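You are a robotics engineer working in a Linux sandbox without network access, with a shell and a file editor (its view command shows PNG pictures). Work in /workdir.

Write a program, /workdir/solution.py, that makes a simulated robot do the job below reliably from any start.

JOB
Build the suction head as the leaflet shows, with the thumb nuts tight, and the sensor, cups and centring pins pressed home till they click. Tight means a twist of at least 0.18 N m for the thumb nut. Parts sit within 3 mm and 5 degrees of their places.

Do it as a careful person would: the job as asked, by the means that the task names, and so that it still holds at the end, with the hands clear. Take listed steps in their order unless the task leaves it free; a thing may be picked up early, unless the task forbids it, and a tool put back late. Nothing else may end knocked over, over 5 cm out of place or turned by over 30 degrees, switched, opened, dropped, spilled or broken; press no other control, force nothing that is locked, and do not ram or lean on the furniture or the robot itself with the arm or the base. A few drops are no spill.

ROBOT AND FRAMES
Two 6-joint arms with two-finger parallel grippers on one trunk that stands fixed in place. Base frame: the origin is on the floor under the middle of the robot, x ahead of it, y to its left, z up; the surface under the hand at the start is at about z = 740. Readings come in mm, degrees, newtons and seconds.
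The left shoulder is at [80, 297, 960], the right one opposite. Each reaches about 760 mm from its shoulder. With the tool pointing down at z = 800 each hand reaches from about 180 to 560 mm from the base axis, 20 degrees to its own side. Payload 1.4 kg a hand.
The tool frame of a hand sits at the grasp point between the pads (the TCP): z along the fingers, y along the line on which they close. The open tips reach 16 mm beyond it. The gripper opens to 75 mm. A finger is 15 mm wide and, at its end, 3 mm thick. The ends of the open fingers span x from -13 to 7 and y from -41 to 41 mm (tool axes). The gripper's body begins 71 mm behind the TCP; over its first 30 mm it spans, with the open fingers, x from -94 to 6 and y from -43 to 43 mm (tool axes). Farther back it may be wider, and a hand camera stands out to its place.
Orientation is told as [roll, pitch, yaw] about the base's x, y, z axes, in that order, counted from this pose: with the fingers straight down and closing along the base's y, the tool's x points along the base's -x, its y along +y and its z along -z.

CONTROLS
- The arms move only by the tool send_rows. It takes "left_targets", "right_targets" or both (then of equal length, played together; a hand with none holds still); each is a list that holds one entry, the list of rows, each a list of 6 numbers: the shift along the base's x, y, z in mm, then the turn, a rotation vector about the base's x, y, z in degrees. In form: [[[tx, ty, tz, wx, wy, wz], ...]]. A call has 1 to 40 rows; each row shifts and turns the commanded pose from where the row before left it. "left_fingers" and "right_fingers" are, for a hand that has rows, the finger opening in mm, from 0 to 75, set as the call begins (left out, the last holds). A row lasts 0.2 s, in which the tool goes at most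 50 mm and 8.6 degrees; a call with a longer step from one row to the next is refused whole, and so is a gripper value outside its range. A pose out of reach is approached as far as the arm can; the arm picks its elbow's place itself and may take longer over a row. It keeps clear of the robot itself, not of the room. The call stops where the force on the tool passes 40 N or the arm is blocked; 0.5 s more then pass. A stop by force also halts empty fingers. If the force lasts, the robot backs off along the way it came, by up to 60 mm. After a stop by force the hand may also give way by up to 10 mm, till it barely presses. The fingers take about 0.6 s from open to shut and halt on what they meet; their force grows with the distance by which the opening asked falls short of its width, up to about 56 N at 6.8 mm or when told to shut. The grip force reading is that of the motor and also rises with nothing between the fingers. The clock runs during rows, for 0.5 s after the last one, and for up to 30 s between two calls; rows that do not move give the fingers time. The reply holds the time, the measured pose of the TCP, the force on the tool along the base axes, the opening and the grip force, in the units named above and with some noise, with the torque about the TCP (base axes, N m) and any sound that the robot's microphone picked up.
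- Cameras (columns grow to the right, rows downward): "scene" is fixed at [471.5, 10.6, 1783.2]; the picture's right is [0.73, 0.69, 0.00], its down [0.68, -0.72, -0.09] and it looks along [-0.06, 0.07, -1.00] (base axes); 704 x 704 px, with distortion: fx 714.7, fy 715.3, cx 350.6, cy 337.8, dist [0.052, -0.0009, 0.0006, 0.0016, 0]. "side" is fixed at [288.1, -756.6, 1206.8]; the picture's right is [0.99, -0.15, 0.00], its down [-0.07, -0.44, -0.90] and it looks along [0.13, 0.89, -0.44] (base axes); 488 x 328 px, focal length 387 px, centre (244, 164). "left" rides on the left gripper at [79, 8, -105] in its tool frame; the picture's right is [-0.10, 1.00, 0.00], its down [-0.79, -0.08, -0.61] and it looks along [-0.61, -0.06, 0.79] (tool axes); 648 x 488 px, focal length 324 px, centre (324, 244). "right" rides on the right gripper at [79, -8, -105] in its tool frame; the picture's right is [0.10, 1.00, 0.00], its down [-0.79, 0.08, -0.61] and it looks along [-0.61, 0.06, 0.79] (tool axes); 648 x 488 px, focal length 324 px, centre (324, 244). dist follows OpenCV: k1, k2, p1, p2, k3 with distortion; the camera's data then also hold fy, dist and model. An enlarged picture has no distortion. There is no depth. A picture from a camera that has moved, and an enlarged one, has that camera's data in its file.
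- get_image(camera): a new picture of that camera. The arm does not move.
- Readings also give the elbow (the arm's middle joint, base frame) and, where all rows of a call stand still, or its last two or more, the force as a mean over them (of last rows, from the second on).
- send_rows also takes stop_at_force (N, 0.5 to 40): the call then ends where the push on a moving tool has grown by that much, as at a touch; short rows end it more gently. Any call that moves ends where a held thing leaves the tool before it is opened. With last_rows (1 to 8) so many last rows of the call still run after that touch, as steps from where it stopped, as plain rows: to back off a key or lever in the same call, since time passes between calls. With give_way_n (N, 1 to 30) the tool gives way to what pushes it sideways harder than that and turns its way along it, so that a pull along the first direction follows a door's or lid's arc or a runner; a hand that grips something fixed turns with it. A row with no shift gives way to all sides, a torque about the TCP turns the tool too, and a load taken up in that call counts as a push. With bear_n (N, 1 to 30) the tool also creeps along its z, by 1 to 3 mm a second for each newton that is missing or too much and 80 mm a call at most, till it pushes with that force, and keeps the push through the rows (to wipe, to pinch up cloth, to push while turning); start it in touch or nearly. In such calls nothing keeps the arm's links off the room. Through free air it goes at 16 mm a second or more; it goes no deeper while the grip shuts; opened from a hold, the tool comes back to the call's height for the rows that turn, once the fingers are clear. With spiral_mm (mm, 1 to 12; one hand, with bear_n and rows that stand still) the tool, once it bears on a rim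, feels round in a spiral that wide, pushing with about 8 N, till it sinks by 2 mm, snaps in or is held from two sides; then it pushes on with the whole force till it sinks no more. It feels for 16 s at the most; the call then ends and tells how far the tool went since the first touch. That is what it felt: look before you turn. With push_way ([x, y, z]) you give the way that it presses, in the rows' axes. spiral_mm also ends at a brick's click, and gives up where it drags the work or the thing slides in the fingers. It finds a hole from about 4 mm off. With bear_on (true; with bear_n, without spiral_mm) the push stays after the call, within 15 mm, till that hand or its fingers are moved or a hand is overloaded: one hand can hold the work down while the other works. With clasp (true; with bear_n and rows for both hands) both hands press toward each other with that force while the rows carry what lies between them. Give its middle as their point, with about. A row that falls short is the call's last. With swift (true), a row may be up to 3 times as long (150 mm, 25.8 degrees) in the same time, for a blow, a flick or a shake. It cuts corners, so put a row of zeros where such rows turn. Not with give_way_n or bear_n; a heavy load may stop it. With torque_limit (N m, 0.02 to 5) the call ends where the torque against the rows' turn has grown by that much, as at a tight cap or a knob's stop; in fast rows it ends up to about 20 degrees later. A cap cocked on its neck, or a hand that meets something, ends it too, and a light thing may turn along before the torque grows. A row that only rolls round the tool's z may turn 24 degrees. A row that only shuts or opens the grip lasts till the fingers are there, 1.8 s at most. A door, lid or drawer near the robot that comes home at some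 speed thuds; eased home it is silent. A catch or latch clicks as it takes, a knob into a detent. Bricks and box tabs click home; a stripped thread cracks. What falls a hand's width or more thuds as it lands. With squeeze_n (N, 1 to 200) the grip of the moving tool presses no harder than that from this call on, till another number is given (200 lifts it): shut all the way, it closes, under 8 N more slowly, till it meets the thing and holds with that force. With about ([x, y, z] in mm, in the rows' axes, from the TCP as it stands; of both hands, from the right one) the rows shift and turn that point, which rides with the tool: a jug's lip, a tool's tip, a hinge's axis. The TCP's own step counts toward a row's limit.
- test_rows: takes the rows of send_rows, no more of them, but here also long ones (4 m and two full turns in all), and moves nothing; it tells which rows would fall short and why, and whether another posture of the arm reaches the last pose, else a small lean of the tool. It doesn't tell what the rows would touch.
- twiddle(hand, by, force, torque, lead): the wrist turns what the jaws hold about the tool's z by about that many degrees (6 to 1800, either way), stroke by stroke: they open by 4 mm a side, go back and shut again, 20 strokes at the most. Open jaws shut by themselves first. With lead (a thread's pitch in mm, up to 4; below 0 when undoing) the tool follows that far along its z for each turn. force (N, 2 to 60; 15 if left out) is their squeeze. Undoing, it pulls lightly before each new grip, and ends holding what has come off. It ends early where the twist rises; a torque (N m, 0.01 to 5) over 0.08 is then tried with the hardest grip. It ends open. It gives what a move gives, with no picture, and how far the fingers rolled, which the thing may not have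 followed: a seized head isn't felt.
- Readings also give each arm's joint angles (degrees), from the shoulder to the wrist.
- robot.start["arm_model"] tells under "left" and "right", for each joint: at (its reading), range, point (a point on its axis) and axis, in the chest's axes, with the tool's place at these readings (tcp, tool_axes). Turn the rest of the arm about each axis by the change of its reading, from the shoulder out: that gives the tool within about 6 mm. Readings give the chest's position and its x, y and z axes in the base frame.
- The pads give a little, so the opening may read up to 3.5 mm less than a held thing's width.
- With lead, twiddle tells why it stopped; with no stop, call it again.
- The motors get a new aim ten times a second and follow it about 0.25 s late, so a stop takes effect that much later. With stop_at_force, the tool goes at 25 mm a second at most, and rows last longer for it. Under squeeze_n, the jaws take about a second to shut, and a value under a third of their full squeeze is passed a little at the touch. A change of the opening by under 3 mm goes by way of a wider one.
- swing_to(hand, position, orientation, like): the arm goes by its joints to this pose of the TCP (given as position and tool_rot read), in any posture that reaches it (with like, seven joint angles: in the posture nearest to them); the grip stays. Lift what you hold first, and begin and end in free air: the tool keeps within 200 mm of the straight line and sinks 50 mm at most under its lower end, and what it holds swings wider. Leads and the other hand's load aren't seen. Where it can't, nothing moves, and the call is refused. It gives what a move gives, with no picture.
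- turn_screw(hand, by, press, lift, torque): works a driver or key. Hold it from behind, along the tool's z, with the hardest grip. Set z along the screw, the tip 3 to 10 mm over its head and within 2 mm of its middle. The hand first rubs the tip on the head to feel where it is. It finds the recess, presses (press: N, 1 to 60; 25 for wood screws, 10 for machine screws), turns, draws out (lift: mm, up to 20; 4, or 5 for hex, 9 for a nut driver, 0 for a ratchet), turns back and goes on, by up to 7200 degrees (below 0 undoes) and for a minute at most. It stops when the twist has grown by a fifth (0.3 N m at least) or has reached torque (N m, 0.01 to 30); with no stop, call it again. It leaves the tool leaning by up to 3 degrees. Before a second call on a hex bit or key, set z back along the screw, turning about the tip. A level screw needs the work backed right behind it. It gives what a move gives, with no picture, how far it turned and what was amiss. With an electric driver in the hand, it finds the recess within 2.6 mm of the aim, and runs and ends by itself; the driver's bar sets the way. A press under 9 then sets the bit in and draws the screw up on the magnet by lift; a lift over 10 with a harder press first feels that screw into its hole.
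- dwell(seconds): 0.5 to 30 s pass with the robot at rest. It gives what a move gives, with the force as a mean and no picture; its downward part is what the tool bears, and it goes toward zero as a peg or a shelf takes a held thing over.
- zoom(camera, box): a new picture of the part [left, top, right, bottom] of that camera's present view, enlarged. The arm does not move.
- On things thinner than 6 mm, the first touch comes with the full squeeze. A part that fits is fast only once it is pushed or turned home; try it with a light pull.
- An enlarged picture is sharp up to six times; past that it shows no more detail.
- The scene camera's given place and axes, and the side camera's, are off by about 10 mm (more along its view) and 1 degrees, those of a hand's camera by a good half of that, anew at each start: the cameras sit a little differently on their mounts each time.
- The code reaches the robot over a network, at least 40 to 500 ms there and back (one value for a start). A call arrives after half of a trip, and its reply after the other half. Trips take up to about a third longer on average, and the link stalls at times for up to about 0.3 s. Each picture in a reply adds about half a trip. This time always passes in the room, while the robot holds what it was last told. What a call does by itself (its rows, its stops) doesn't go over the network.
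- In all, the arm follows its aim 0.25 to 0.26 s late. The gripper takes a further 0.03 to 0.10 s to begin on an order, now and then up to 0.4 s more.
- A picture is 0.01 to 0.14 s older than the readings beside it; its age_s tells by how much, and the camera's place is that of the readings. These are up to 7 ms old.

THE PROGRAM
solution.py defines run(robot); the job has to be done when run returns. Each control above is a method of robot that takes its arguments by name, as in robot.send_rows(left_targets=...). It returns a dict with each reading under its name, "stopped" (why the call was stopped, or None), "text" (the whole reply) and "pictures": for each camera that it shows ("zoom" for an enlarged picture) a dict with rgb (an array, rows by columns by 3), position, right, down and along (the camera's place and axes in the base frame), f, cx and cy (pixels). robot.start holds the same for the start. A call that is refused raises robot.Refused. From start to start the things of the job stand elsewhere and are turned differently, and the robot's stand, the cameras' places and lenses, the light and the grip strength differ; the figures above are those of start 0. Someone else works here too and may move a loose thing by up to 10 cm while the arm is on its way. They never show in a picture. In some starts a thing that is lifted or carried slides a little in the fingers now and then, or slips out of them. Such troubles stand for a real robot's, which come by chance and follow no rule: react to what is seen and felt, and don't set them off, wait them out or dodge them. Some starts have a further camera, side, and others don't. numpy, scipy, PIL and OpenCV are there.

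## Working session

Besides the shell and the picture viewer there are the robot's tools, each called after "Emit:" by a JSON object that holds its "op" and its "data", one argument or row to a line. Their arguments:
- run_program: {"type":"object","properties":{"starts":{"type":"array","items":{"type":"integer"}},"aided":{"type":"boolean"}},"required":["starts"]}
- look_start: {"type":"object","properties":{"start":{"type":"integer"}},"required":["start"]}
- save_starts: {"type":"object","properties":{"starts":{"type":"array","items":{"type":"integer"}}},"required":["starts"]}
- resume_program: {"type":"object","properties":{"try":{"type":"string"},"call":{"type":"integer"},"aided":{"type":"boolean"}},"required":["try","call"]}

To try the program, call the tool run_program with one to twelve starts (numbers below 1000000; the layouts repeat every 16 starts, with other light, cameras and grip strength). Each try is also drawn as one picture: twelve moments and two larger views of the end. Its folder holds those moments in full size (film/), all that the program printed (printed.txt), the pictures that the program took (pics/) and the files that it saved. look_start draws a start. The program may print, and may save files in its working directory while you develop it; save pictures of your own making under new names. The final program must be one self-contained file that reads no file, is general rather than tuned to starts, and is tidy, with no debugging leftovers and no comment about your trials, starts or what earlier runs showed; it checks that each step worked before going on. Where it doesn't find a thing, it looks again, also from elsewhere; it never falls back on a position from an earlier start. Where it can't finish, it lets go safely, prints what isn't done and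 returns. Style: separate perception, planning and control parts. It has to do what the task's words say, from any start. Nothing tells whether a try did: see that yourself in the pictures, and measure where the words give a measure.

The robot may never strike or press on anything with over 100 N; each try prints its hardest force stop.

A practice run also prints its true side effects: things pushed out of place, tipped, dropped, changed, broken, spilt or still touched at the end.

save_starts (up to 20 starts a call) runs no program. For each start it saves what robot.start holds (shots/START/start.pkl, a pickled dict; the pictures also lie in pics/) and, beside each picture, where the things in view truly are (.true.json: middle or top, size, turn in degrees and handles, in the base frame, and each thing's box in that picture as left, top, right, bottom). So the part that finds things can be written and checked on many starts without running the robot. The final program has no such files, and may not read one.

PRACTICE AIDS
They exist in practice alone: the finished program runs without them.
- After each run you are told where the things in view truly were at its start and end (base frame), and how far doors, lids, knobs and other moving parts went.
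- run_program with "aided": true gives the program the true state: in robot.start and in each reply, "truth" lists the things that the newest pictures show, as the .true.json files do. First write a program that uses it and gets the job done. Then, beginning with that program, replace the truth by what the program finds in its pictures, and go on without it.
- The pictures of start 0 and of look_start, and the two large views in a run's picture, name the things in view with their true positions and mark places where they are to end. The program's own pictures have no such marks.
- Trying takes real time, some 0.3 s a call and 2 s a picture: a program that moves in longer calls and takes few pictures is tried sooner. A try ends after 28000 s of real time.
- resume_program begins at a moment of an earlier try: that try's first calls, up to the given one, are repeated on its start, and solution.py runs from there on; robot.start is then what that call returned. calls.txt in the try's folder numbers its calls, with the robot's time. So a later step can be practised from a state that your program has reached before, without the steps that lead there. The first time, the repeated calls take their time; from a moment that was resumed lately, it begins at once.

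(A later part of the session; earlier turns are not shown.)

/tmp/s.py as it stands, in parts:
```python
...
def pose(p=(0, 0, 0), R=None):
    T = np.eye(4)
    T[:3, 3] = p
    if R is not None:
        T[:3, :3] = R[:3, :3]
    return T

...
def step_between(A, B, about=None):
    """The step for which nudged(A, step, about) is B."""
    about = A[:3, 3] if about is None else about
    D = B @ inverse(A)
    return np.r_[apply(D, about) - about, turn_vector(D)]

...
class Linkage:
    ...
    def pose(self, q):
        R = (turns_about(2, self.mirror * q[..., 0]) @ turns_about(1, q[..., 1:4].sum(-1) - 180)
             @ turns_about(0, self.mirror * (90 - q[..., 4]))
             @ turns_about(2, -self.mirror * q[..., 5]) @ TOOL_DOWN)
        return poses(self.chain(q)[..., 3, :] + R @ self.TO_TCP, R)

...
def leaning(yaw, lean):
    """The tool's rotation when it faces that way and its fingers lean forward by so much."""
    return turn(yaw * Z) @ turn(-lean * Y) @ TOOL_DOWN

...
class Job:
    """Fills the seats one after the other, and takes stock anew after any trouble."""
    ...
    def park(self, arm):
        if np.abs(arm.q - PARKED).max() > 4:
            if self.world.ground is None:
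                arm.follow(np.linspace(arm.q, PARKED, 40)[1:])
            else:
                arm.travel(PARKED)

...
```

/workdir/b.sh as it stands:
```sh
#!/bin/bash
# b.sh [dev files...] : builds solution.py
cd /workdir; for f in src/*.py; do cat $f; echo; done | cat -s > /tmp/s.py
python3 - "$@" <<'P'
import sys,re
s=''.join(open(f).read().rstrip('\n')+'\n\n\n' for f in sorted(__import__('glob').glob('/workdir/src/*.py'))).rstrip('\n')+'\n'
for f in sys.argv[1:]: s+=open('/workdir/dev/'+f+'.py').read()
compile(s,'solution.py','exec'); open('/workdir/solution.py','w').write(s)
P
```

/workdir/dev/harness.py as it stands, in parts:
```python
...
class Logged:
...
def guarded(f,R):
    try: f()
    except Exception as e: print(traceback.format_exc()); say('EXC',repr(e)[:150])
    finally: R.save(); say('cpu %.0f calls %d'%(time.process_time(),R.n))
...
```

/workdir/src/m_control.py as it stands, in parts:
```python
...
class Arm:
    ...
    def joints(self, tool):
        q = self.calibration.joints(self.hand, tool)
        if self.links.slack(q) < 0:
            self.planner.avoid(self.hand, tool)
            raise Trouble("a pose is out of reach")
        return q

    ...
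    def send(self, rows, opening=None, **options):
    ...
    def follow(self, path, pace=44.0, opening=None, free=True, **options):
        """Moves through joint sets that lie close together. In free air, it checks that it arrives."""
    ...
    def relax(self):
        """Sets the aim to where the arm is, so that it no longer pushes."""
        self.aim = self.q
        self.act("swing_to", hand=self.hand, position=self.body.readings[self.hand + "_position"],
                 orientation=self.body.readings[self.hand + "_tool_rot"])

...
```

```bash
cd /workdir && cat src/i_survey.py
```

```text
# ======================================================================================
# Perception: the survey of the table by the fixed camera
# ======================================================================================

class Overview(View):
    """Enlarged pictures of the scene camera, joined into one that looks straight down.

    Its maps of colours and areas have a cell for every second pixel.
    """

    AREA, GRAIN = np.array([[790.0, 580], [150, -540]]), 0.6

    def __init__(self, pictures):
        place = np.array(pictures[0]["position"], float)
        cy, cx = (self.AREA[0] - place[:2]) / self.GRAIN
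        lens = dict(f=(place[2] - TABLE) / self.GRAIN, cx=cx, cy=cy,
                    position=place, right=-Y, down=-X, along=-Z)
        super().__init__(dict(lens, rgb=self._join(pictures, View(dict(lens, rgb=np.zeros((1, 1, 3)))))))
        small = self.tone[::2, ::2]
        middle = small[len(small) // 6:-len(small) // 6:4, 100:-100:4].reshape(-1, 3)
        greenness = 2 * middle[:, 1] - middle[:, 0] - middle[:, 2]
        balance = (115, 136, 118) / np.median(middle[greenness > np.median(greenness)], axis=0)
        r, g, b = cv2.split(small * np.float32(balance))
        self.traits = np.dstack([np.log((r + 8) / (g + 8)), np.log((b + 8) / (g + 8)), (r + g + b) / 3])
        self.green = self.tint([GREEN])
        self.table, self.foreign = self._table_and_foreign()

    def _join(self, pictures, whole):
        rows, columns = ((self.AREA[0] - self.AREA[1]) / self.GRAIN).astype(int)
        joined, filled = np.zeros((rows, columns, 3), np.uint8), np.zeros((rows, columns), np.float32)
        for tile in map(View, pictures):
            H = whole.lens() @ whole.told[:3, :3].T @ tile.told[:3, :3] @ np.linalg.inv(tile.lens())
            ramps = [np.minimum(np.arange(n), np.arange(n)[::-1]).clip(0, 40) for n in tile.size[::-1]]
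            weight = cv2.warpPerspective(np.outer(*ramps).astype(np.float32), H, (columns, rows))
            part = cv2.warpPerspective(tile.rgb, H, (columns, rows), flags=cv2.INTER_CUBIC)
            joined = cv2.blendLinear(joined, part, filled, weight)
            filled += weight
        return joined

    def _table_and_foreign(self):
        """The table top, and the large pale things that stand at its rim, such as the leaflet."""
        _, labels, stats, _ = cv2.connectedComponentsWithStats(cv2.erode(self.green, disc(4)))
        sizes = stats[1:, cv2.CC_STAT_AREA]
        green = np.uint8(np.isin(labels, 1 + np.flatnonzero(sizes > 0.2 * sizes.max())))
        table = cv2.fillConvexPoly(0 * green, cv2.convexHull(cv2.findNonZero(green)), 1)
        table &= self.traits[..., 2] > 0.5
        table = cv2.morphologyEx(table, cv2.MORPH_CLOSE, disc(12))
        rim = table > cv2.erode(table, disc(4), borderValue=0)
        pale, foreign = cv2.morphologyEx(self.tint([PALE]) * table, cv2.MORPH_CLOSE, disc(3)), 0 * table
        for outline in cv2.findContours(pale, cv2.RETR_EXTERNAL, cv2.CHAIN_APPROX_NONE)[0]:
            if rim[outline[:, 0, 1], outline[:, 0, 0]].sum() > 60:
                cv2.fillConvexPoly(foreign, cv2.convexHull(outline), 1)
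        return table > cv2.dilate(foreign, disc(2)), foreign

    def tint(self, tints):
        """A map of where one of these colours shows."""
        return np.max([cv2.inRange(self.traits, *np.array(tint, float).T) for tint in tints], axis=0)

    def plain(self, corners):
        """The part within some corners that has the same colour as its surroundings there."""
        hull = cv2.convexHull((self.project(corners) / 2).round().astype(np.int32))
        area = cv2.fillConvexPoly(0 * self.green, hull, 1) > 0
        levels = np.dstack([128 + 100 * self.traits[..., :2], 40 * np.log(self.traits[..., 2] + 8)])
        levels = levels.clip(0, 255).astype(np.uint8)
        usual = np.where(area[..., None], levels, np.median(levels[area], 0).astype(np.uint8))
        return area & (cv2.absdiff(levels, cv2.medianBlur(usual, 45)) < (8, 8, 5)).all(2)

    def places(self, kind, tint, count):
        """Where the footprint of a kind covers a colour best: (ray, yaw), the best first."""
        shrink = int(kind.shape.radius ** 0.5 / 2.2) if kind.period else 1
        small = cv2.resize(tint, None, fx=1 / shrink, fy=1 / shrink, interpolation=cv2.INTER_AREA)
        half = np.ptp(kind.shape.corners, axis=0)[:2] / 2 / (2 * shrink * self.GRAIN)
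        span = int(np.linalg.norm(half)) + 4
        cells = np.mgrid[-span:span + 1, -span:span + 1].transpose(1, 2, 0)
        best, yaws = np.zeros((2,) + small.shape, np.float32)
        for yaw in np.arange(0, 180, max(4.0, 120 / half[0])) if kind.period else (0,):
            beyond = (np.abs(cells @ turn(yaw * Z)[:2, :2]) - half).max(2)
            inside, rim = beyond < 0, (beyond > 1) & (beyond < 3)
            match = cv2.filter2D(small, cv2.CV_32F, np.float32(inside / inside.sum() - 0.3 * rim / rim.sum()))
            yaws[match > best], best = yaw, np.maximum(match, best)
        for _ in range(count):
            _, most, _, (u, v) = cv2.minMaxLoc(best)
            if most > 30:
                yield self.ray(2 * shrink * np.array([u, v]) + shrink - 1), float(yaws[v, u])
            cv2.circle(best, (u, v), int(1.6 * half.min()), 0, -1)


class Survey:
    """Finds the frame, all things that lie about, and the free part of the table."""

    LEAST, SURE, PLAIN = 0.75, 1.05, 1.35

    def __init__(self, world):
        self.world, self.camera, self.view = world, None, None

    def take_pictures(self):
        scene = View(self.world.body.robot.start["pictures"]["scene"])
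        area = np.mgrid[170:740:15, -500:550:15].reshape(2, -1).T
        pixels = scene.project(apply(inverse(scene.told), np.c_[area, np.full(len(area), TABLE)]))
        size, pictures = (scene.size * 0.36).astype(int), []
        for corner in itertools.product(*np.linspace(0, scene.size - size, 3).astype(int).T):
            if ((pixels > corner) & (pixels < corner + size)).all(1).any():
                part = [int(v) for v in (*corner, *(corner + size))]
                pictures.append(self.world.body.call("zoom", camera="scene", box=part)["pictures"]["zoom"])
        return pictures

    def update(self, pictures):
        """Finds the frame and all loose things anew. Tells whether the frame was found."""
        world, view = self.world, Overview(pictures)
        self.view, area = view, view.table & (view.green == 0)
        if not self._find_frame(area):
            return False
        world.things = [thing for thing in world.things if thing.carrier != "table"]
        cells = view.project(apply(inverse(self.camera), Terrain.places()))
        world.table_top = (view.sample(np.uint8(view.table), cells / 2) > 0) & view.holds(cells)
        foreign = view.sample(view.foreign, cells / 2)
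        world.ground = TABLE + np.minimum(4 * cv2.distanceTransform(foreign, cv2.DIST_L2, 3), 270)
        for (x, y), top in PLATFORM:
            world.ground[(np.abs(Terrain.places()[..., :2] - (x[0], y[0])) < (x[1], y[1])).all(2)] = top
        for kind in (SENSOR_TRAY, PIN_TRAY):
            self._find(kind, area)
        for thing in world.things:
            if thing.kind.deck:
                slab = np.array(thing.kind.deck) * list(itertools.product(SIDES, SIDES, (0, 1)))
                area &= ~view.plain(apply(inverse(self.camera) @ world.pose(thing), slab))
        for kind in (RAIL, BLOCK, SENSOR, PIN, CUP, NUT, SLEEVE):
            self._find(kind, area)
        return True

    def _find_frame(self, area):
        """The first sight of the frame also tells where the camera is."""
        world, view, first = self.world, self.view, self.camera is None
        camera = view.told if first else self.camera
        back = inverse(camera)
        doubt = spread_of([8, 8, 25], [1.5, 1.5, 2]) if first else spread_of([5, 5, 0.3], [0.1, 0.1, 2])
        assembly = world.assembly()
        starts = [] if first else [back @ world.calibration.frame()]
        tint = view.tint([PALE] + [RED, BLUE, NAVY] * (len(assembly.pieces) > 1)) * area
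        for (ray, yaw), flip in itertools.product(view.places(FRAME, tint, 2), (0, 180)):
            guess = back @ resting(FRAME, turn((yaw + flip) * Z), camera, ray, None)
            starts += itertools.islice(search(view, FRAME.shape, [guess], (), 50, 4, (-3, 0, 3)), 1)
        rough = sorted((fit([view], FRAME.shape, T, turned(doubt, back), reach=14) for T in starts),
                       key=lambda sighting: -sighting.support)
        best = max((fit([view], assembly, each.T, turned(doubt, back), reach=5) for each in rough[:3]),
                   key=lambda sighting: sighting.support, default=None)
        if best is None or best.support < 0.5:
            return False
        T = camera @ best.T
        flat = pose([*T[:2, 3], TABLE], turn(heading(T[:3, 0]) * Z))
        if first:
            self.camera = flat @ inverse(best.T)
        world.calibration.frame_seen_at(flat, first)
        return True

    def _find(self, kind, area):
        """Adds as many things of a kind as are missing, if they show in that part of the picture."""
        world, view = self.world, self.view
        wanted = kind.count - sum(thing.kind is kind for thing in world.things)
        tint = view.tint(kind.tints) * area
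        tray, holders = HOLDERS.get(kind, (None, ()))
        found = [self._judge(kind, world.pose(thing) @ pose([*place, TRAY_TOP]), tint, 0.2)
                 for thing in world.things for place in holders if thing.kind is tray and wanted]
        for ray, yaw in view.places(kind, tint, 2 * wanted + (0 if kind.period else 8)):
            sure = np.array([apply(T, kind.shape.middle) for score, _, T in found if score > self.SURE]).reshape(-1, 3)
            apart = np.linalg.norm(sure[:, None] - sure, axis=2) + np.tri(len(sure)) * 99 > 20
            if apart.all(0).sum() >= wanted + bool(kind.deck):
                break
            found.append(self._recognise(kind, ray, yaw, tint))
        for score, _, T in sorted(found, key=lambda each: -each[0]):
            if score > self.LEAST and wanted and not world.clashes(kind, T):
                world.things.append(Thing(kind, T, spread_of([1.5, 1.5, 2.5], 5)))
                world.things[-1].score = score # DEV
                wanted -= 1
            elif score > 0.5 and not world.clashes(kind, T): # DEV
                self.next[kind.name]=round(score,2); break # DEV

    def _recognise(self, kind, ray, yaw, tint):
        """The best score and pose of a kind near a ray. It is first tried upright."""
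        view, camera, back, floor = self.view, self.camera, inverse(self.camera), self.world.floor
        flips = range(0, kind.period or 1, 180)
        guesses = [back @ resting(kind, turn((yaw + flip) * Z) @ tilt, camera, ray, floor)
                   for tilt in kind.tilts for flip in flips]
        rolls = np.arange(-2, 3) * math.degrees(5 / kind.shape.radius) if kind.period else (0,)
        trials = [([guess], rolls, 1) for guess in guesses[:len(flips)]]
        trials.append((guesses[len(flips):], rolls, 3) if kind.period
                      else (*any_attitude(kind, apply(guesses[0], kind.shape.middle)), 4))
        best, reach = (0.0, 0.0, np.eye(4)), np.clip(0.6 * kind.shape.radius, 10, 24) / view.GRAIN
        for k, (guesses, rolls, count) in enumerate(trials):
            if k == len(flips) and best[0] > self.PLAIN:
                break
            for T in itertools.islice(search(view, kind.shape, guesses, (), reach, 2, rolls, tint), count):
                T = resting(kind, settled(camera @ T), camera, apply(T, kind.shape.middle), floor)
                if not self.world.clashes(kind, T):
                    best = max(best, self._judge(kind, T, tint), key=lambda each: each[1])
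        return best

    def _judge(self, kind, T, tint, bonus=0.0):
        """Fits a kind from a pose. Gives how surely one is there, the merit of this pose, and it."""
        world, view, back = self.world, self.view, inverse(self.camera)
        screens = [Placed(thing.kind.shape, back @ world.pose(thing)) for thing in world.things
                   if np.linalg.norm(world.pose(thing)[:2, 3] - T[:2, 3])
                   < thing.kind.shape.radius + kind.shape.radius + 50]
        doubt = spread_of([4, 4, 1], [0.2, 0.2, 3]) if kind.deck else \
            spread_of([3, 3, 2], [2, 2, 8] if T[2, 2] > 0.999 and not kind.period else 8)
        sighting = fit([view], kind.shape, back @ T, turned(doubt, back), screens, 7)
        if sighting.count < 20:
            return 0.0, 0.0, T
        T, support = self.camera @ sighting.T, sighting.support
        if kind.deck:
            posts = Shape(*kind.shape.pieces[1:])
            support = fit([view], posts, sighting.T, spread_of(0.5, 0.1), screens, 3, rounds=1).support
        match = Pattern(view, kind.shape, sighting.T, screens, 5).tint_match(tint, 0, 2, 0)
        rest = match.item() + world.likelihood(kind, T) + bonus
        return support + rest, (support if kind.deck else 0.4 * support + sighting.evidence) + rest, T
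```

```bash
cd /workdir && ls runs | tail; ls runs/014_start19 | head -50; grep -v '^   go' runs/014_start19/log.txt | cut -c1-220 | tail -50
```

```text
012_start32
012_start48
012_start64
013_start1
013_start13
013_start3
013_start6
014_start16
014_start18
014_start19
calls.txt
film
film.png
log.pkl
log.txt
o0015cal.jpg
o0017cal.jpg
o0019cal.jpg
o0022find.jpg
o0029seat.jpg
o0032seat.jpg
o0046done.jpg
o0049find.jpg
o0057hand.jpg
o0060hand.jpg
o0068seat.jpg
o0071seat.jpg
pics
printed.txt
solution.py
  take right 4.0 [ 2.4 -4.1 26.3 -0.3  2.4  6.1] slant 0 open 26.0
  grip 10.7 [ 0.5 -0.6 -0.7 -0.1 -0.1  0.1] [ 0.1  0.5 -0.2  0.1 -0.   0.1]
 LEG hand over 3.8 90.9
  sight sensor 0.59 196 [11.8  2.1 -3.5  1.4 -2.7 -0.3] along 10.2 sd [1.2 0.7 0.9 0.8 1.3 2.2]
  pic 57 hand
  sight sensor 0.68 186 [-0.7 -0.7 -4.  -0.1 -0.7  0. ] along 2.8 sd [1.1 0.6 0.6 1.  1.5 2.9]
  pic 60 hand
  grip 10.5 [ 0.1  0.8 -0.4 -0.   0.4 -0.2] [-0.2 -0.3 -0.8  0.3 -0.2  0. ]
 LEG seat 0.0 112.5
  frame 0.68 1604 tool [ 4.2 10.5 -5.6  0.5  1.4  2.2] place [ 0.3 -0.2 -0.2]
  sight sensor 0.78 230 [ 0.6 -2.7 -1.4  1.   0.4 -1. ] along -1.1 sd [0.6 0.1 0.9 1.6 1.3 1.6]
  pic 68 seat
  misses [[-2.56, 11.66, 27.81]] tilt 3.0
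  frame 0.72 1526 tool [ 1.1 -0.3 -0.2  0.   0.1 -0.1] place [ 0.3 -0.2 -0.2]
  sight sensor 0.85 224 [ 0.5 -0.5 -0.5 -0.   0.2 -0.1] along -0.7 sd [0.4 0.1 0.6 1.6 0.9 1.6]
  pic 71 seat
  misses [[-1.91, 1.99, 21.56]] tilt 0.8
   trim [-1.8 -2.7] [-86.   0.   0.] [100.   0.   0.] [-11.  -2.   2. -10. -11.  -1.]
   trim [-2.2 -2. ] [-78. -16.   0.] [42. 34. -0.] [   1.    2.  -12. -111.  -18.    3.]
   trim [1.1 1.2] [46.  0.  0.] [12. -0.  0.] [ 3.  2.  9. 89. 11. -1.]
   trim [-1.2 -1.6] [-54.   0.   0.] [96.  0. -0.] [-7. -1. -2. 13. -8.  3.]
   trim [-1.6 -1.8] [-64.  -8.   0.] [100.  13.   0.] [ -1.   0.   3. -35. -29.  -2.]
  dipped 0 1.43 [[-1.71, 0.07, 0.04]]
  pushed [[0.09, -0.11, -7.82]]
  slid [[1.1, 0.8, 0.1]] 
  pressed 10 [[-2.8, 1.7, -3.3]] [1.0, -0.6, 11.2] 
  #81 send_rows t=138.8 stops so far: 1 | stopped in row 4 (left hand): the arm was blocked; the commanded pose is now the measured one
Traceback (most recent call last):
  File "solution.py", line 2360, in guarded
    try: f()
         ~^^
  File "solution.py", line 2373, in job
    while any(x.part is None for x in seats): J.advance([x for x in seats if x.part is None])
                                              ~~~~~~~~~^^^^^^^^^^^^^^^^^^^^^^^^^^^^^^^^^^^^^^
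  File "solution.py", line 2328, in advance
    {"seat": self.seat, "set down": self.set_down, "hand over": self.hand_over}[leg.action](arm, leg)
    ~~~~~~~~~~~~~~~~~~~~~~~~~~~~~~~~~~~~~~~~~~~~~~~~~~~~~~~~~~~~~~~~~~~~~~~~~~~~~~~~~~~~~~~^^^^^^^^^^
  File "solution.py", line 2307, in seat
    fitting.press()
    ~~~~~~~~~~~~~^^
  File "solution.py", line 2132, in press
    reply = arm.set_aim(self.joints_at(max(self.height() - 6, 0)) + arm.wind_up(tip, -force * Z))
  File "solution.py", line 1966, in set_aim
    reply = self.send([step_between(a, b) for a, b in zip(T, T[1:])] + [STILL])
  File "solution.py", line 1898, in send
    raise Trouble(reply["stopped"])
<run_path>.Trouble: stopped in row 4 (left hand): the arm was blocked; the commanded pose is now the measured one

EXC Trouble('stopped in row 4 (left hand): the arm was blocked; the commanded pose is now the measured one')
cpu 33 calls 81
```

View /workdir/runs/014_start19/film.png

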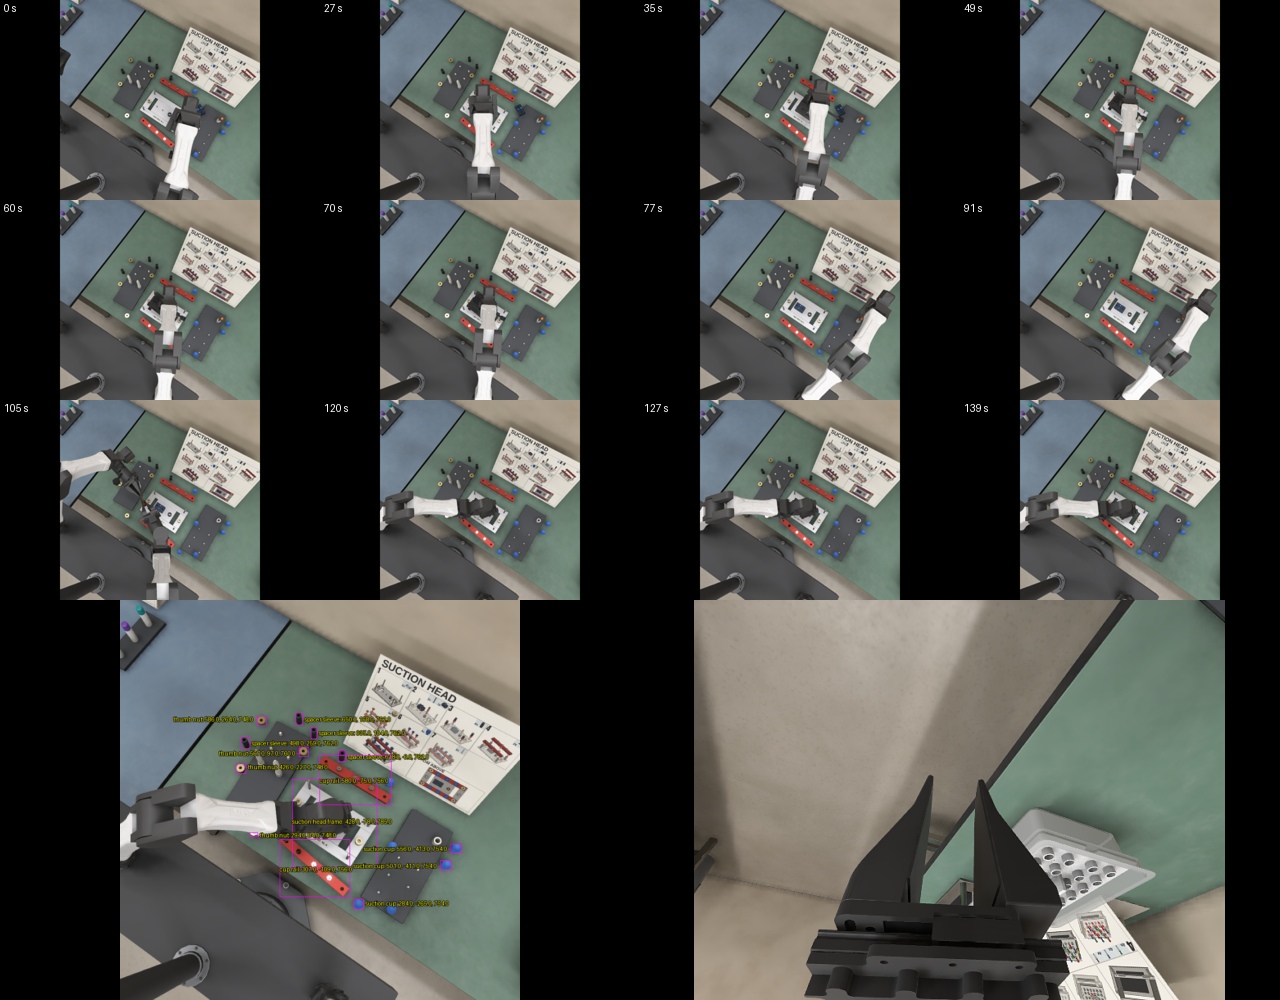

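```bash
cd /workdir && cat runs/014_start18/log.txt | cut -c1-170 | sed -n '1,150p'
```

```text
   go 16 [-29. -34.  38. -15.  57. -29.] [-25. -72.  60. -38.  35. -40.] [-3.3 -0.3 -0.2]
   go 15 [  0. -37.  34. -16.  52.  20.] [-25. -72.  60. -38.  35. -40.] [-1.5  0.5  0.1]
SURVEY 23 [478.1  29.2 740. ]
ROUTE sensor [ 551.6 -287.   751.5] [38.  0. 14.] right 0.1 9.0
   go 21 [ -6.   2.  11. -23. -64. -14.] [ 25.  72. -60. -34. -35. -45.] [-0.4  1.3 -0.6]
  mount 0.85 [ 6.   6.9  7.3 -0.1 -0.  -0.4]
  frame 0.67 733 tool [ 2.1  6.3 -1.5 -3.1  0.9  1.3] place [-0. -0. -0.]
  pic 14 cal
   go 9 [  5.  28. -41.  18. -15.  20.] [ 27.  72. -60.  38.  22.  40.] [-0.1  1.3 -0.3]
  frame 0.69 726 tool [-0.1 -0.1 -0.4 -0.   0.2  0.1] place [-0. -0. -0.]
  pic 16 cal
   go 15 [  5.  23. -27.  29.  37.  -8.] [-25.  72. -60.  38. -22. -45.] [ 0.1 -0.8 -0.7]
  frame 0.73 695 tool [-0.2  1.9  0.4  0.   0.1  0.2] place [-0. -0. -0.]
  pic 18 cal
   go 14 [ 6. 26.  8.  8.  4.  3.] [-26. -63.  52. -28.  22.  35.] [-1.1  0.4 -2.7]
  find sensor 0.77 205 [(0.58, 1), (0.59, 0), (0.48, 8), (0.35, 169), (0.27, 55), (0.26, 55), (0.25, 124)] was 0 off [ 1.3 -3.1  2.5]
  learnt [-0.8  1.6 -1.7  0.1  0.1 -0. ] rest 793.3 793.0
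  pic 21 find
  take right 0.1 [-0.8 -2.   0.6 -0.2 -2.1  7.1] slant 0 open 26.0
   go 5 [10. 25. 19. 25. 16. -2.] [-26. -69.  49. -30. -32. -45.] [-2.3  0.5 -3.6]
   go 8 [ 0. -4. -5. 28. 12. -4.] [-29.  66.  45. -36. -36. -35.] [-0.7 -0.3  0.1]
  grip 11.0 [-0.7 -0.4  0.2 -0.1  0.2 -0. ] [-0.2  0.7 -0.4  0.2 -0.1  0.1]
   go 7 [ -9.  27.  33. -16. -22.  -4.] [-25. -75. -53.  31. -24. -29.] [-1.8 -0.  -3.8]
 LEG seat 0.0 45.4
   go 13 [  3. -10.  -6.  17.   7.  -2.] [ 24.  67.  46. -43.  21.  34.] [-0.2 -0.   0.9]
  frame 0.76 1440 tool [ 1.  -1.7  0.5 -0.1 -0.1  0.1] place [0. 0. 0.]
  sight sensor 0.71 226 [-0.  -0.2  2.5 -0.3  2.2  0.2] along 2.6 sd [0.5 0.1 0.8 1.2 0.8 1.9]
  pic 28 seat
  misses [[0.8, -2.17, 33.36]] tilt 2.1
   go 6 [ 6. 23. -1. 21. 13. 22.] [ 25. -82.  47. -48.  21.  35.] [-1.2 -0.4 -2.3]
  frame 0.74 1436 tool [ 0.1 -0.3 -1.  -0.1  0.1  0.1] place [0. 0. 0.]
  sight sensor 0.72 211 [ 0.1  0.   0.   0.1  0.1 -0.1] along -0.0 sd [0.4 0.1 0.6 1.2 0.6 1.9]
  pic 31 seat
  misses [[-1.82, -1.17, 20.74]] tilt 0.7
   trim [ 1.2 -2.2] [-58.  -6.   0.] [75. 38.  0.] [ -6.   9.   2. -21.  -3.  -5.]
   trim [ 1.2 -1.3] [-39. -15.   0.] [100.  36.  -0.] [ -3.   1.   3.   6. -16.   6.]
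   trim [ 0.9 -1.9] [-48.  -0.   0.] [39. -0. -0.] [  2.  -8.  12. -94.  12.   1.]
   trim [-0.3  1.4] [33. -6.  0.] [18. 41.  0.] [-1.  2.  6. 72. -1. -0.]
   trim [ 1.  -1.7] [-45.  -5.   0.] [61. 30. -0.] [ -1.   0.  -4. -17. -15.   7.]
  dipped 0 1.1 [[-0.98, -0.58, -1.47]]
   go 5 [ 12.  31. -58.  74.   4.  -0.] [ 24.  69.  48. -53.  18.  -7.] [-0.6  0.6 -0.6]
  pushed [[-1.11, 0.3, -7.53]]
  #40 send_rows t=68.1 heard: snap
   go 5 [-20. -10. -18.  36. -18. -18.] [-29.  69.  48. -53. -39. -44.] [ 0.6 -1.2  1.2]
  slid [[0.5, -1.1, -0.8]] snap
   go 6 [ -6.  19. -17.  -4.  -4.  -5.] [-14. -88. -62.  35.  -8. -11.] [ 0.9  0.  -0.5]
  frame 0.69 1732 tool [-0.3  0.5  0.3  0.  -0.2  0. ] place [ 0.4 -0.7 -0.2]
  sight sensor 0.75 209 [-0.1 -0.1  0.6  1.2  1.  -0. ] along -0.5 sd [0.3 0.3 0.4 0.7 0.6 0.5]
  pic 45 done
  inspect True [[-0.1, -0.1, 0.56]] tilt 1.6
SEATED sensor 0.6 snap 71.6
ROUTE vacuum block [ 598.5 -281.9  751.9] [-28.   0.  14.] right 1.3 71.6
   go 19 [ -6.  11. -45.  -1. -52. -40.] [-29.  69. -57.  36.  18.  30.] [1.7 1.1 1. ]
  find vacuum block 0.76 453 [(0.88, 1), (0.87, 1), (0.88, 1), (0.88, 1), (0.87, 1), (0.9, 1), (0.81, 1)] was 0 off [-0.3 -5.7  0.5]
  learnt [ 0.2  0.5 -0.6  0.   0.   0. ] rest 772.5 772.4
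  pic 48 find
  take right 1.5 [-0.2 -5.  -0.1 -1.1  0.1 -0.4] slant -12 open 52.0
   go 3 [  3.  -7.  15.  -6. -14.  22.] [-27.  67.  48.  36.  31.  40.] [-0.2  0.7 -0.1]
   go 7 [ -3.  -2. -34.  35.   4.   9.] [-28.  68.  44. -53.  34. -44.] [ 0.6 -0.4  1.6]
   trim [ 0.5 -1.4] [ 22. -37.   0.] [ 8. 47. -0.] [ 10. -13.   2.  64. -23.   6.]
  grip 35.6 [-1.7  1.   1.9  0.2  0.5 -0. ] [ 0.9  0.5  0.3  0.4 -0.2 -0. ]
   go 6 [12. 77. -7. 45.  3.  4.] [ -1. -93. -57.  37.  -8.  -8.] [-3.4  0.7 -7. ]
 LEG seat 0.4 87.0
   go 27 [ -6.  26. -35.  -9.  26.  19.] [ 24.  69. -56. -62. -39. -47.] [ 1.9 -0.1 -0.6]
  frame 0.64 1470 tool [ 1.4 -3.3 -1.5 -0.2 -0.  -0.2] place [-0.1  0.3  0. ]
  sight vacuum block 0.68 261 [ 1.1 -0.2 -3.7  1.3  0.4 -1.7] along -4.0 sd [0.5 0.1 0.6 0.3 0.2 0.2]
  pic 56 seat
  misses [[4.96, -7.45, 26.4], [4.97, -7.44, 26.89]] tilt 2.3
   go 6 [ 4. 23. 16. 28. 20. 14.] [ 25.  62. -56.  26. -45.  34.] [-2.1 -1.7 -3.3]
  frame 0.63 1530 tool [ 0.5 -0.2 -0.2 -0.  -0.1  0.1] place [-0.1  0.4  0. ]
  sight vacuum block 0.72 202 [ 0.1  0.  -0.1 -0.1 -0.2 -0. ] along -0.3 sd [0.4 0.1 0.5 0.3 0.2 0.2]
  pic 59 seat
  misses [[-2.01, -2.06, 12.51], [-1.99, -2.06, 12.77]] tilt 0.6
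   trim [ 3.2 -2.8  3.3 -2.9] [-109.  -47.   36.] [100.  83.  48.] [  7.  18. -14. -15.  -5.  27.]
   trim [ 1.8 -2.4  1.9 -2.6] [-78. -19.   0.] [100.  78.   0.] [ -5.  -2.   4. -41.  -7. -13.]
   trim [ 1.2 -1.   1.2 -1. ] [-40. -19.   0.] [100.  57.  -0.] [-10.   6. -12.  -0. -36.   1.]
   trim [ 0.7 -0.9  0.7 -0.8] [-30.  -6.  16.] [100.  74.  74.] [  0.  14. -21.  19.   4. -13.]
   trim [ 0.7 -0.8  0.7 -0.7] [-29.  -0.  25.] [41. -0. 31.] [ -3.   9.   0. -86.   6.  56.]
  dipped 0 2.22 [[1.98, 1.52, -0.22], [1.78, 1.51, -0.49]]
   go 6 [   2.  -26. -107.   88.  -42.    8.] [ 24. -64.  53. -59.  33. -51.] [1.3 2.7 7.4]
  pushed [[1.34, 3.16, 0.49], [1.4, 3.16, 0.1]]
  frame 0.61 1552 tool [-0.2 -0.7  0.  -0.1  0.1 -0.1] place [-0.1  0.6  0.1]
  sight vacuum block 0.68 234 [ 0.1  0.  -0.1  0.4  0.   0.2] along -0.5 sd [0.3 0.1 0.4 0.3 0.2 0.2]
  pic 69 seat
  misses [[1.45, 2.03, 12.54], [1.17, 2.03, 12.23]] tilt 0.5
  touch [[1.42, 2.33, 0.38], [1.14, 2.33, 0.1]]
   trim [-0.8  1.  -1.   0.7] [ 42.   0. -70.] [74.  0. 65.] [ -7.  19. -29.  32.  -2. -48.]
   trim [-0.3  1.4 -0.4  1.3] [ 38. -11. -22.] [56. 70. 15.] [ -1.  -8.  23.  52. -11. -64.]
   trim [ 0.6 -0.9  0.6 -0.8] [-34.   0.  43.] [100.  -0.  69.] [ -3.  13. -18.   9.  10.   5.]
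   trim [ 0.9 -0.4  0.9 -0.3] [-25. -14.  37.] [83. 88. 52.] [  4.   2.   1. -27.   4.  39.]
  dipped 1 0.15 [[-0.06, -0.72, -2.81], [-0.15, -0.72, -2.75]]
   go 5 [ 14.  14.   0.   3.  -1. -21.] [ 24.  57.  53. -59. -37. -51.] [-1.2  0.7 -1.3]
  pushed [[-1.29, 0.68, -8.3], [-1.07, 0.69, -8.25]]
   go 3 [-14. -11. -31.  67.  -7. -23.] [-27.  57.  53. -59. -28.  31.] [ 0.3 -1.3  2. ]
  slid [[0.2, -1.2, 0.0], [0.3, -1.2, 0.1]] 
   go 6 [-13.  15. -35. -11.  -3.  -7.] [ -19. -105.  -60.   19.  -12.  -24.] [2.3 0.2 0.6]
  frame 0.67 1573 tool [-0.7  0.4 -1.  -0.2  0.   0. ] place [ 0.9 -0.2 -0.1]
  sight vacuum block 0.79 259 [ 0.1 -0.4 -0.7  0.4  0.3  0. ] along 0.3 sd [0.4 0.1 0.3 0.3 0.3 0.2]
  pic 83 done
  inspect True [[0.09, -0.44, 0.03], [0.09, -0.43, -0.19]] tilt 0.5
SEATED vacuum block 0.0  130.6
ROUTE spacer sleeve [590.9 331.1 740.2] [100. -55.  14.] left 0.2 130.6
   go 27 [  1.  -4.  23. -10.   0.   1.] [-27.  57.  53.  22.  33.  31.] [-0.1  0.6 -0.8]
   go 19 [ -9.  12. -31.  32. -21.  20.] [ 25.  72. -60. -34.  22.  40.] [-0.  -0.   0.5]
  mount 0.94 [ 4.7  2.9 -4.2 -0.1  0.2  0.3]
  frame 0.77 819 tool [-14.5  -1.2   0.8  -1.    0.2   2.8] place [ 1.  -0.2 -0.1]
  pic 86 cal
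   go 9 [ 6.  4. -3. -5. -3. -7.] [ 27.  72. -52.  38.  28.  35.] [-0.1 -0.6 -0.2]
  frame 0.79 832 tool [-0.4 -0.3 -1.3 -0.1 -0.   0.1] place [ 1.1 -0.2 -0.1]
  pic 88 cal
   go 15 [ 15.  17.  36. -43.  11.   7.] [-18. -63.  50. -42. -35. -33.] [-0.3 -0.9 -2.9]
  frame 0.83 792 tool [-0.6 -1.2 -0.1  0.1  0.  -0.2] place [ 1.1 -0.2 -0.1]
  pic 90 cal
   go 12 [ -1. -12.  23. -19. -13.   8.] [-22.  71.  50. -42. -38.  37.] [-0.4 -0.4  0.2]
  find spacer sleeve 0.89 284 [(1.02, 0), (1.01, 0), (0.16, 38), (1.01, 0), (0.32, 14), (-0.03, 47), (0.17, 143)] was 0 off [ 1.6 -0.3  0. ]
  learnt [-0.8  0.2 -0.2  0.   0.1  0. ] rest 762.2 762.2
  pic 93 find
  take left 0.3 [ 0.5  0.5 -0.3 -0.  -1.3 -6.5] slant 0 open 32.0
   go 5 [15.  5.  0.  5. 32. 26.] [-22.  74. -52.  39. -38. -35.] [-0.3 -0.7 -0.7]
   go 7 [  4. -19.  27.  -0.  37.  13.] [-25.  73.  45. -42. -46. -41.] [-1.1  0.4  0. ]
  grip 16.3 [-1.   0.5  0.   0.2  0.1  0.3] [ 0.3 -0.6 -0.1 -0.2 -0.2 -0.3]
   go 6 [ -8.  35.  13. -15. -20. -26.] [-18. -68. -52.  38. -40. -39.] [-1.2  0.1 -3.4]
 LEG seat 0.1 163.3
   go 16 [-15.  17. -13.  26. -15. -11.] [ 26.  78. -55.  42.  28.  35.] [ 0.4  1.  -1.2]
  frame 0.76 447 tool [ 0.9  1.8 -1.5  0.5 -0.2  0.1] place [ 1.  -0.1 -0.2]
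  sight spacer sleeve 0.83 162 [-0.1  0.1  2.3  0.1  0.2 -0.1] along 2.3 sd [0.4 0.1 0.7 1.6 1.2 1.6]
  pic 100 seat
  misses [[2.3, 1.63, 85.64]] tilt 0.7
   go 3 [  5.  13. -31.  41.   7.  -2.] [ 30. -16.  38. -42.  -6.  35.] [-0.2 -0.1 -0.2]
  frame 0.73 471 tool [-0.1  0.5 -0.2  0.1  0.   0. ] place [ 1.  -0.1 -0.3]
  sight spacer sleeve 0.76 164 [-0.  0. -0.  0. -0. -0.] along -0.0 sd [0.3 0.1 0.5 1.6 0.8 1.6]
  pic 103 seat
  misses [[-0.38, 0.43, 79.65]] tilt 0.3
   trim [-0.9 -1.2] [-42.  -0.   0.] [37.  0.  0.] [-17.  -6.   4. -42.  -3.  -5.]
   trim [-1.2  0.8] [ -7. -43.   0.] [73. 48. -0.] [ -5.   1.   5.  28. -30.   0.]
   trim [-1.4 -0.7] [-41. -23.   0.] [92. 27.  0.] [ -7.  -3.   3.  -8. -39.  -2.]
   trim [-0.7 -1.1] [-38.   0.   0.] [69. -0. -0.] [  2.   2.  -5. -47.  12.   3.]
   trim [0.2 0.5] [16. -0.  0.] [47. -0. -0.] [ 2. -1.  4. 42.  0.  1.]
  dipped 0 1.1 [[-1.25, -0.39, -0.14]]
   go 5 [  7.  -1.  -8.  20.  -0. -22.] [ 29.  73.  46. -53.  28. -44.] [-0.5 -0.2  0.1]
  pushed [[-0.52, -0.16, -6.86]]
   go 6 [-14.   4. -27.  37.  -5.  -7.] [-26.  73.  46. -53. -55.  -9.] [1.  0.7 0.5]
  slid [[0.9, 0.7, 47.7]] 
   go 6 [ 13.  11. -17.   7.  -6.  -9.] [ 29.  73.  46. -53.  28.  35.] [-0.5 -1.2 -0.1]
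  slid [[-0.6, -1.3, 25.6]] 
   go 6 [ -8.  -5.  16. -40.   9.  -4.] [-26.  73.  46. -53. -47. -44.] [1.2 0.3 0.3]
  slid [[1.4, 0.2, 4.0]] 
   go 3 [ 15. -19.   6. -21. -10.  -8.] [ 29.  73.  46. -53. -49.  35.] [-0.5 -1.7  1.9]
  slid [[-0.4, -1.9, -0.1]] 
   go 6 [-21.  26.   3. -15.  -6.  -5.] [-23. -77. -51.  35. -25. -19.] [ 1.1  1.4 -2.1]
```

```bash
cd /workdir && cat > dev/f2.py <<'E'
def run(robot):
    R=Logged(robot); J=Job(R); rng=np.random.default_rng(1); out=[]
    def job():
        for a in J.arms.values(): a.relax()
        a=J.arms['right']; J.park(J.arms['left'])
        q0=a.links.joints(pose((470,-60,900),leaning(25,15)))
        a.follow(np.linspace(a.q,q0,30)[1:])
        def play(*aims):
            T=a.links.pose(np.array([a.aim,*aims]))
            a.send([step_between(x,y) for x,y in zip(T,T[1:])]); a.aim=aims[-1]
        P={'jump2':[2,2,0],'two2':[2,2,1,0],'four2':[2,2,1.5,1,.5,0],'jump3':[3,3,0],'ease3':[3,3,1.5,.5,0],'nowait':[2.5,0],'ease4':[2,4,4,2.5,1.2,.4,0],'jump16':[1.6,1.6,0]}
        for name,prof in P.items():
            for side in (1,-1):
                for k in range(5):
                    m=np.array([0,0,0,1,1,1.]); aim=a.aim*(1-m)+m*(q0+rng.uniform(-.4,.4,6)+side*.4); q=a.q
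                    play(*[aim-side*m*p for p in prof],aim)
                    out.append((name,side,aim-a.q,a.q-q))
        for j in (0,2):
          for name,prof in {'jump':[1,1,0],'ease':[1.5,1.5,.8,.3,0]}.items():
            for k in range(5):
                    m=np.eye(6)[j]; aim=a.aim*(1-m)+m*(q0+rng.uniform(-.2,.2,6)+.4); q=a.q
                    play(*[aim-m*p*(1+j/4) for p in prof],aim)
                    out.append((name+str(j),1,aim-a.q,a.q-q))
        pickle.dump(out,open('trim.pkl','wb'))
    guarded(job,R)
E
./b.sh harness f2
```

```text
(no output)
```

Emit:
{"op": "run_program", "data": {
  "starts": [16,18,19]
}}

```text
start 16: the program ran to its end; ended at 176 s after 104 calls; force stops 0; side effects: none; picture: runs/015_start16/film.png
truly, at the start (base frame, mm): suction head frame middle [410.0, 55.0, 785.0], turned 75.0 degrees; vacuum block middle [566.0, -177.0, 766.0], turned 88.0 degrees; spacer sleeve middle [525.0, 411.0, 762.0], turned -169.0 degrees; spacer sleeve middle [258.0, 249.0, 762.0], turned 111.0 degrees; spacer sleeve middle [475.0, 250.0, 762.0], turned 10.0 degrees; spacer sleeve middle [242.0, 287.0, 762.0], turned -161.0 degrees; cup rail middle [252.0, 70.0, 756.0], turned -82.0 degrees; cup rail middle [561.0, 93.0, 756.0], turned 86.0 degrees; tray sensor middle [495.0, -210.0, 793.0], turned 90.0 degrees; thumb nut middle [416.0, 445.0, 748.0], turned -91.0 degrees; thumb nut middle [350.0, 358.0, 760.0], turned 170.0 degrees; thumb nut middle [220.0, 336.0, 748.0], turned -50.0 degrees; thumb nut middle [466.0, 411.0, 748.0], turned -88.0 degrees; suction cup middle [421.0, -256.0, 754.0], turned -15.0 degrees; suction cup middle [315.0, -251.0, 754.0], turned 164.0 degrees; suction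 cup middle [259.0, -98.0, 754.0], turned 109.0 degrees
truly, at the end (base frame, mm): suction head frame middle [410.0, 55.0, 785.0], turned 75.0 degrees; vacuum block middle [566.0, -177.0, 766.0], turned 88.0 degrees; spacer sleeve middle [525.0, 411.0, 762.0], turned -169.0 degrees; spacer sleeve middle [258.0, 249.0, 762.0], turned 111.0 degrees; spacer sleeve middle [475.0, 250.0, 762.0], turned 10.0 degrees; spacer sleeve middle [242.0, 287.0, 762.0], turned -161.0 degrees; cup rail middle [252.0, 70.0, 756.0], turned -82.0 degrees; cup rail middle [561.0, 93.0, 756.0], turned 86.0 degrees; tray sensor middle [495.0, -210.0, 793.0], turned 90.0 degrees; thumb nut middle [416.0, 445.0, 748.0], turned -91.0 degrees; thumb nut middle [350.0, 358.0, 760.0], turned 170.0 degrees; thumb nut middle [220.0, 336.0, 748.0], turned -50.0 degrees; thumb nut middle [466.0, 411.0, 748.0], turned -88.0 degrees; suction cup middle [421.0, -256.0, 754.0], turned -15.0 degrees; suction cup middle [315.0, -251.0, 754.0], turned 164.0 degrees; suction cup middle [259.0, -98.0, 754.0], turned 109.0 degrees
cpu 2 calls 104

start 18: the program ran to its end; ended at 167 s after 104 calls; force stops 0; side effects: none; picture: runs/015_start18/film.png
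truly, at the start (base frame, mm): suction head frame middle [479.0, 15.0, 785.0], turned -90.0 degrees; vacuum block middle [598.0, -297.0, 772.0], turned 94.0 degrees; spacer sleeve middle [593.0, 316.0, 762.0], turned -145.0 degrees; spacer sleeve middle [278.0, 180.0, 762.0], turned -135.0 degrees; spacer sleeve middle [384.0, 340.0, 762.0], turned -90.0 degrees; spacer sleeve middle [587.0, 142.0, 762.0], turned 55.0 degrees; cup rail middle [297.0, -48.0, 756.0], turned -84.0 degrees; cup rail middle [594.0, -27.0, 756.0], turned 84.0 degrees; tray sensor middle [551.0, -301.0, 793.0], turned 92.0 degrees; thumb nut middle [492.0, 326.0, 748.0], turned -100.0 degrees; thumb nut middle [267.0, 314.0, 748.0], turned 141.0 degrees; thumb nut middle [542.0, 265.0, 760.0], turned 180.0 degrees; thumb nut middle [266.0, 103.0, 748.0], turned 94.0 degrees; suction cup middle [372.0, -405.0, 754.0], turned -73.0 degrees; suction cup middle [562.0, -367.0, 754.0], turned -21.0 degrees; suction cup middle [485.0, -321.0, 766.0], turned 144.0 degrees
truly, at the end (base frame, mm): suction head frame middle [479.0, 15.0, 785.0], turned -90.0 degrees; vacuum block middle [598.0, -297.0, 772.0], turned 94.0 degrees; spacer sleeve middle [593.0, 316.0, 762.0], turned -145.0 degrees; spacer sleeve middle [278.0, 180.0, 762.0], turned -135.0 degrees; spacer sleeve middle [384.0, 340.0, 762.0], turned -90.0 degrees; spacer sleeve middle [587.0, 142.0, 762.0], turned 55.0 degrees; cup rail middle [297.0, -48.0, 756.0], turned -84.0 degrees; cup rail middle [594.0, -27.0, 756.0], turned 84.0 degrees; tray sensor middle [551.0, -301.0, 793.0], turned 92.0 degrees; thumb nut middle [492.0, 326.0, 748.0], turned -100.0 degrees; thumb nut middle [267.0, 314.0, 748.0], turned 141.0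 degrees; thumb nut middle [542.0, 265.0, 760.0], turned 180.0 degrees; thumb nut middle [266.0, 103.0, 748.0], turned 94.0 degrees; suction cup middle [372.0, -405.0, 754.0], turned -73.0 degrees; suction cup middle [562.0, -367.0, 754.0], turned -21.0 degrees; suction cup middle [485.0, -321.0, 766.0], turned 144.0 degrees
cpu 2 calls 104

start 19: the program ran to its end; ended at 166 s after 104 calls; force stops 0; side effects: none; picture: runs/015_start19/film.png
truly, at the start (base frame, mm): suction head frame middle [428.0, -78.0, 785.0], turned -91.0 degrees; vacuum block middle [541.0, -245.0, 769.0], turned 57.0 degrees; spacer sleeve middle [635.0, 104.0, 762.0], turned 62.0 degrees; spacer sleeve middle [618.0, -6.0, 762.0], turned -176.0 degrees; spacer sleeve middle [498.0, 259.0, 762.0], turned -155.0 degrees; spacer sleeve middle [650.0, 168.0, 762.0], turned -134.0 degrees; cup rail middle [307.0, -109.0, 756.0], turned -97.0 degrees; cup rail middle [580.0, -75.0, 756.0], turned -90.0 degrees; tray sensor middle [545.0, -360.0, 793.0], turned 90.0 degrees; thumb nut middle [294.0, 84.0, 748.0], turned 1.0 degrees; thumb nut middle [567.0, 97.0, 760.0], turned -146.0 degrees; thumb nut middle [426.0, 227.0, 748.0], turned 91.0 degrees; thumb nut middle [586.0, 264.0, 748.0], turned -98.0 degrees; suction cup middle [284.0, -265.0, 754.0], turned 32.0 degrees; suction cup middle [556.0, -413.0, 754.0], turned 74.0 degrees; suction cup middle [501.0, -411.0, 754.0], turned 89.0 degrees
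truly, at the end (base frame, mm): suction head frame middle [428.0, -78.0, 785.0], turned -91.0 degrees; vacuum block middle [541.0, -245.0, 769.0], turned 57.0 degrees; spacer sleeve middle [635.0, 104.0, 762.0], turned 62.0 degrees; spacer sleeve middle [618.0, -6.0, 762.0], turned -176.0 degrees; spacer sleeve middle [498.0, 259.0, 762.0], turned -155.0 degrees; spacer sleeve middle [650.0, 168.0, 762.0], turned -134.0 degrees; cup rail middle [307.0, -109.0, 756.0], turned -97.0 degrees; cup rail middle [580.0, -75.0, 756.0], turned -90.0 degrees; tray sensor middle [545.0, -360.0, 793.0], turned 90.0 degrees; thumb nut middle [294.0, 84.0, 748.0], turned 1.0 degrees; thumb nut middle [567.0, 97.0, 760.0], turned -146.0 degrees; thumb nut middle [426.0, 227.0, 748.0], turned 91.0 degrees; thumb nut middle [586.0, 264.0, 748.0], turned -98.0 degrees; suction cup middle [284.0, -265.0, 754.0], turned 32.0 degrees; suction cup middle [556.0, -413.0, 754.0], turned 74.0 degrees; suction cup middle [501.0, -411.0, 754.0], turned 89.0 degrees
cpu 2 calls 104
```

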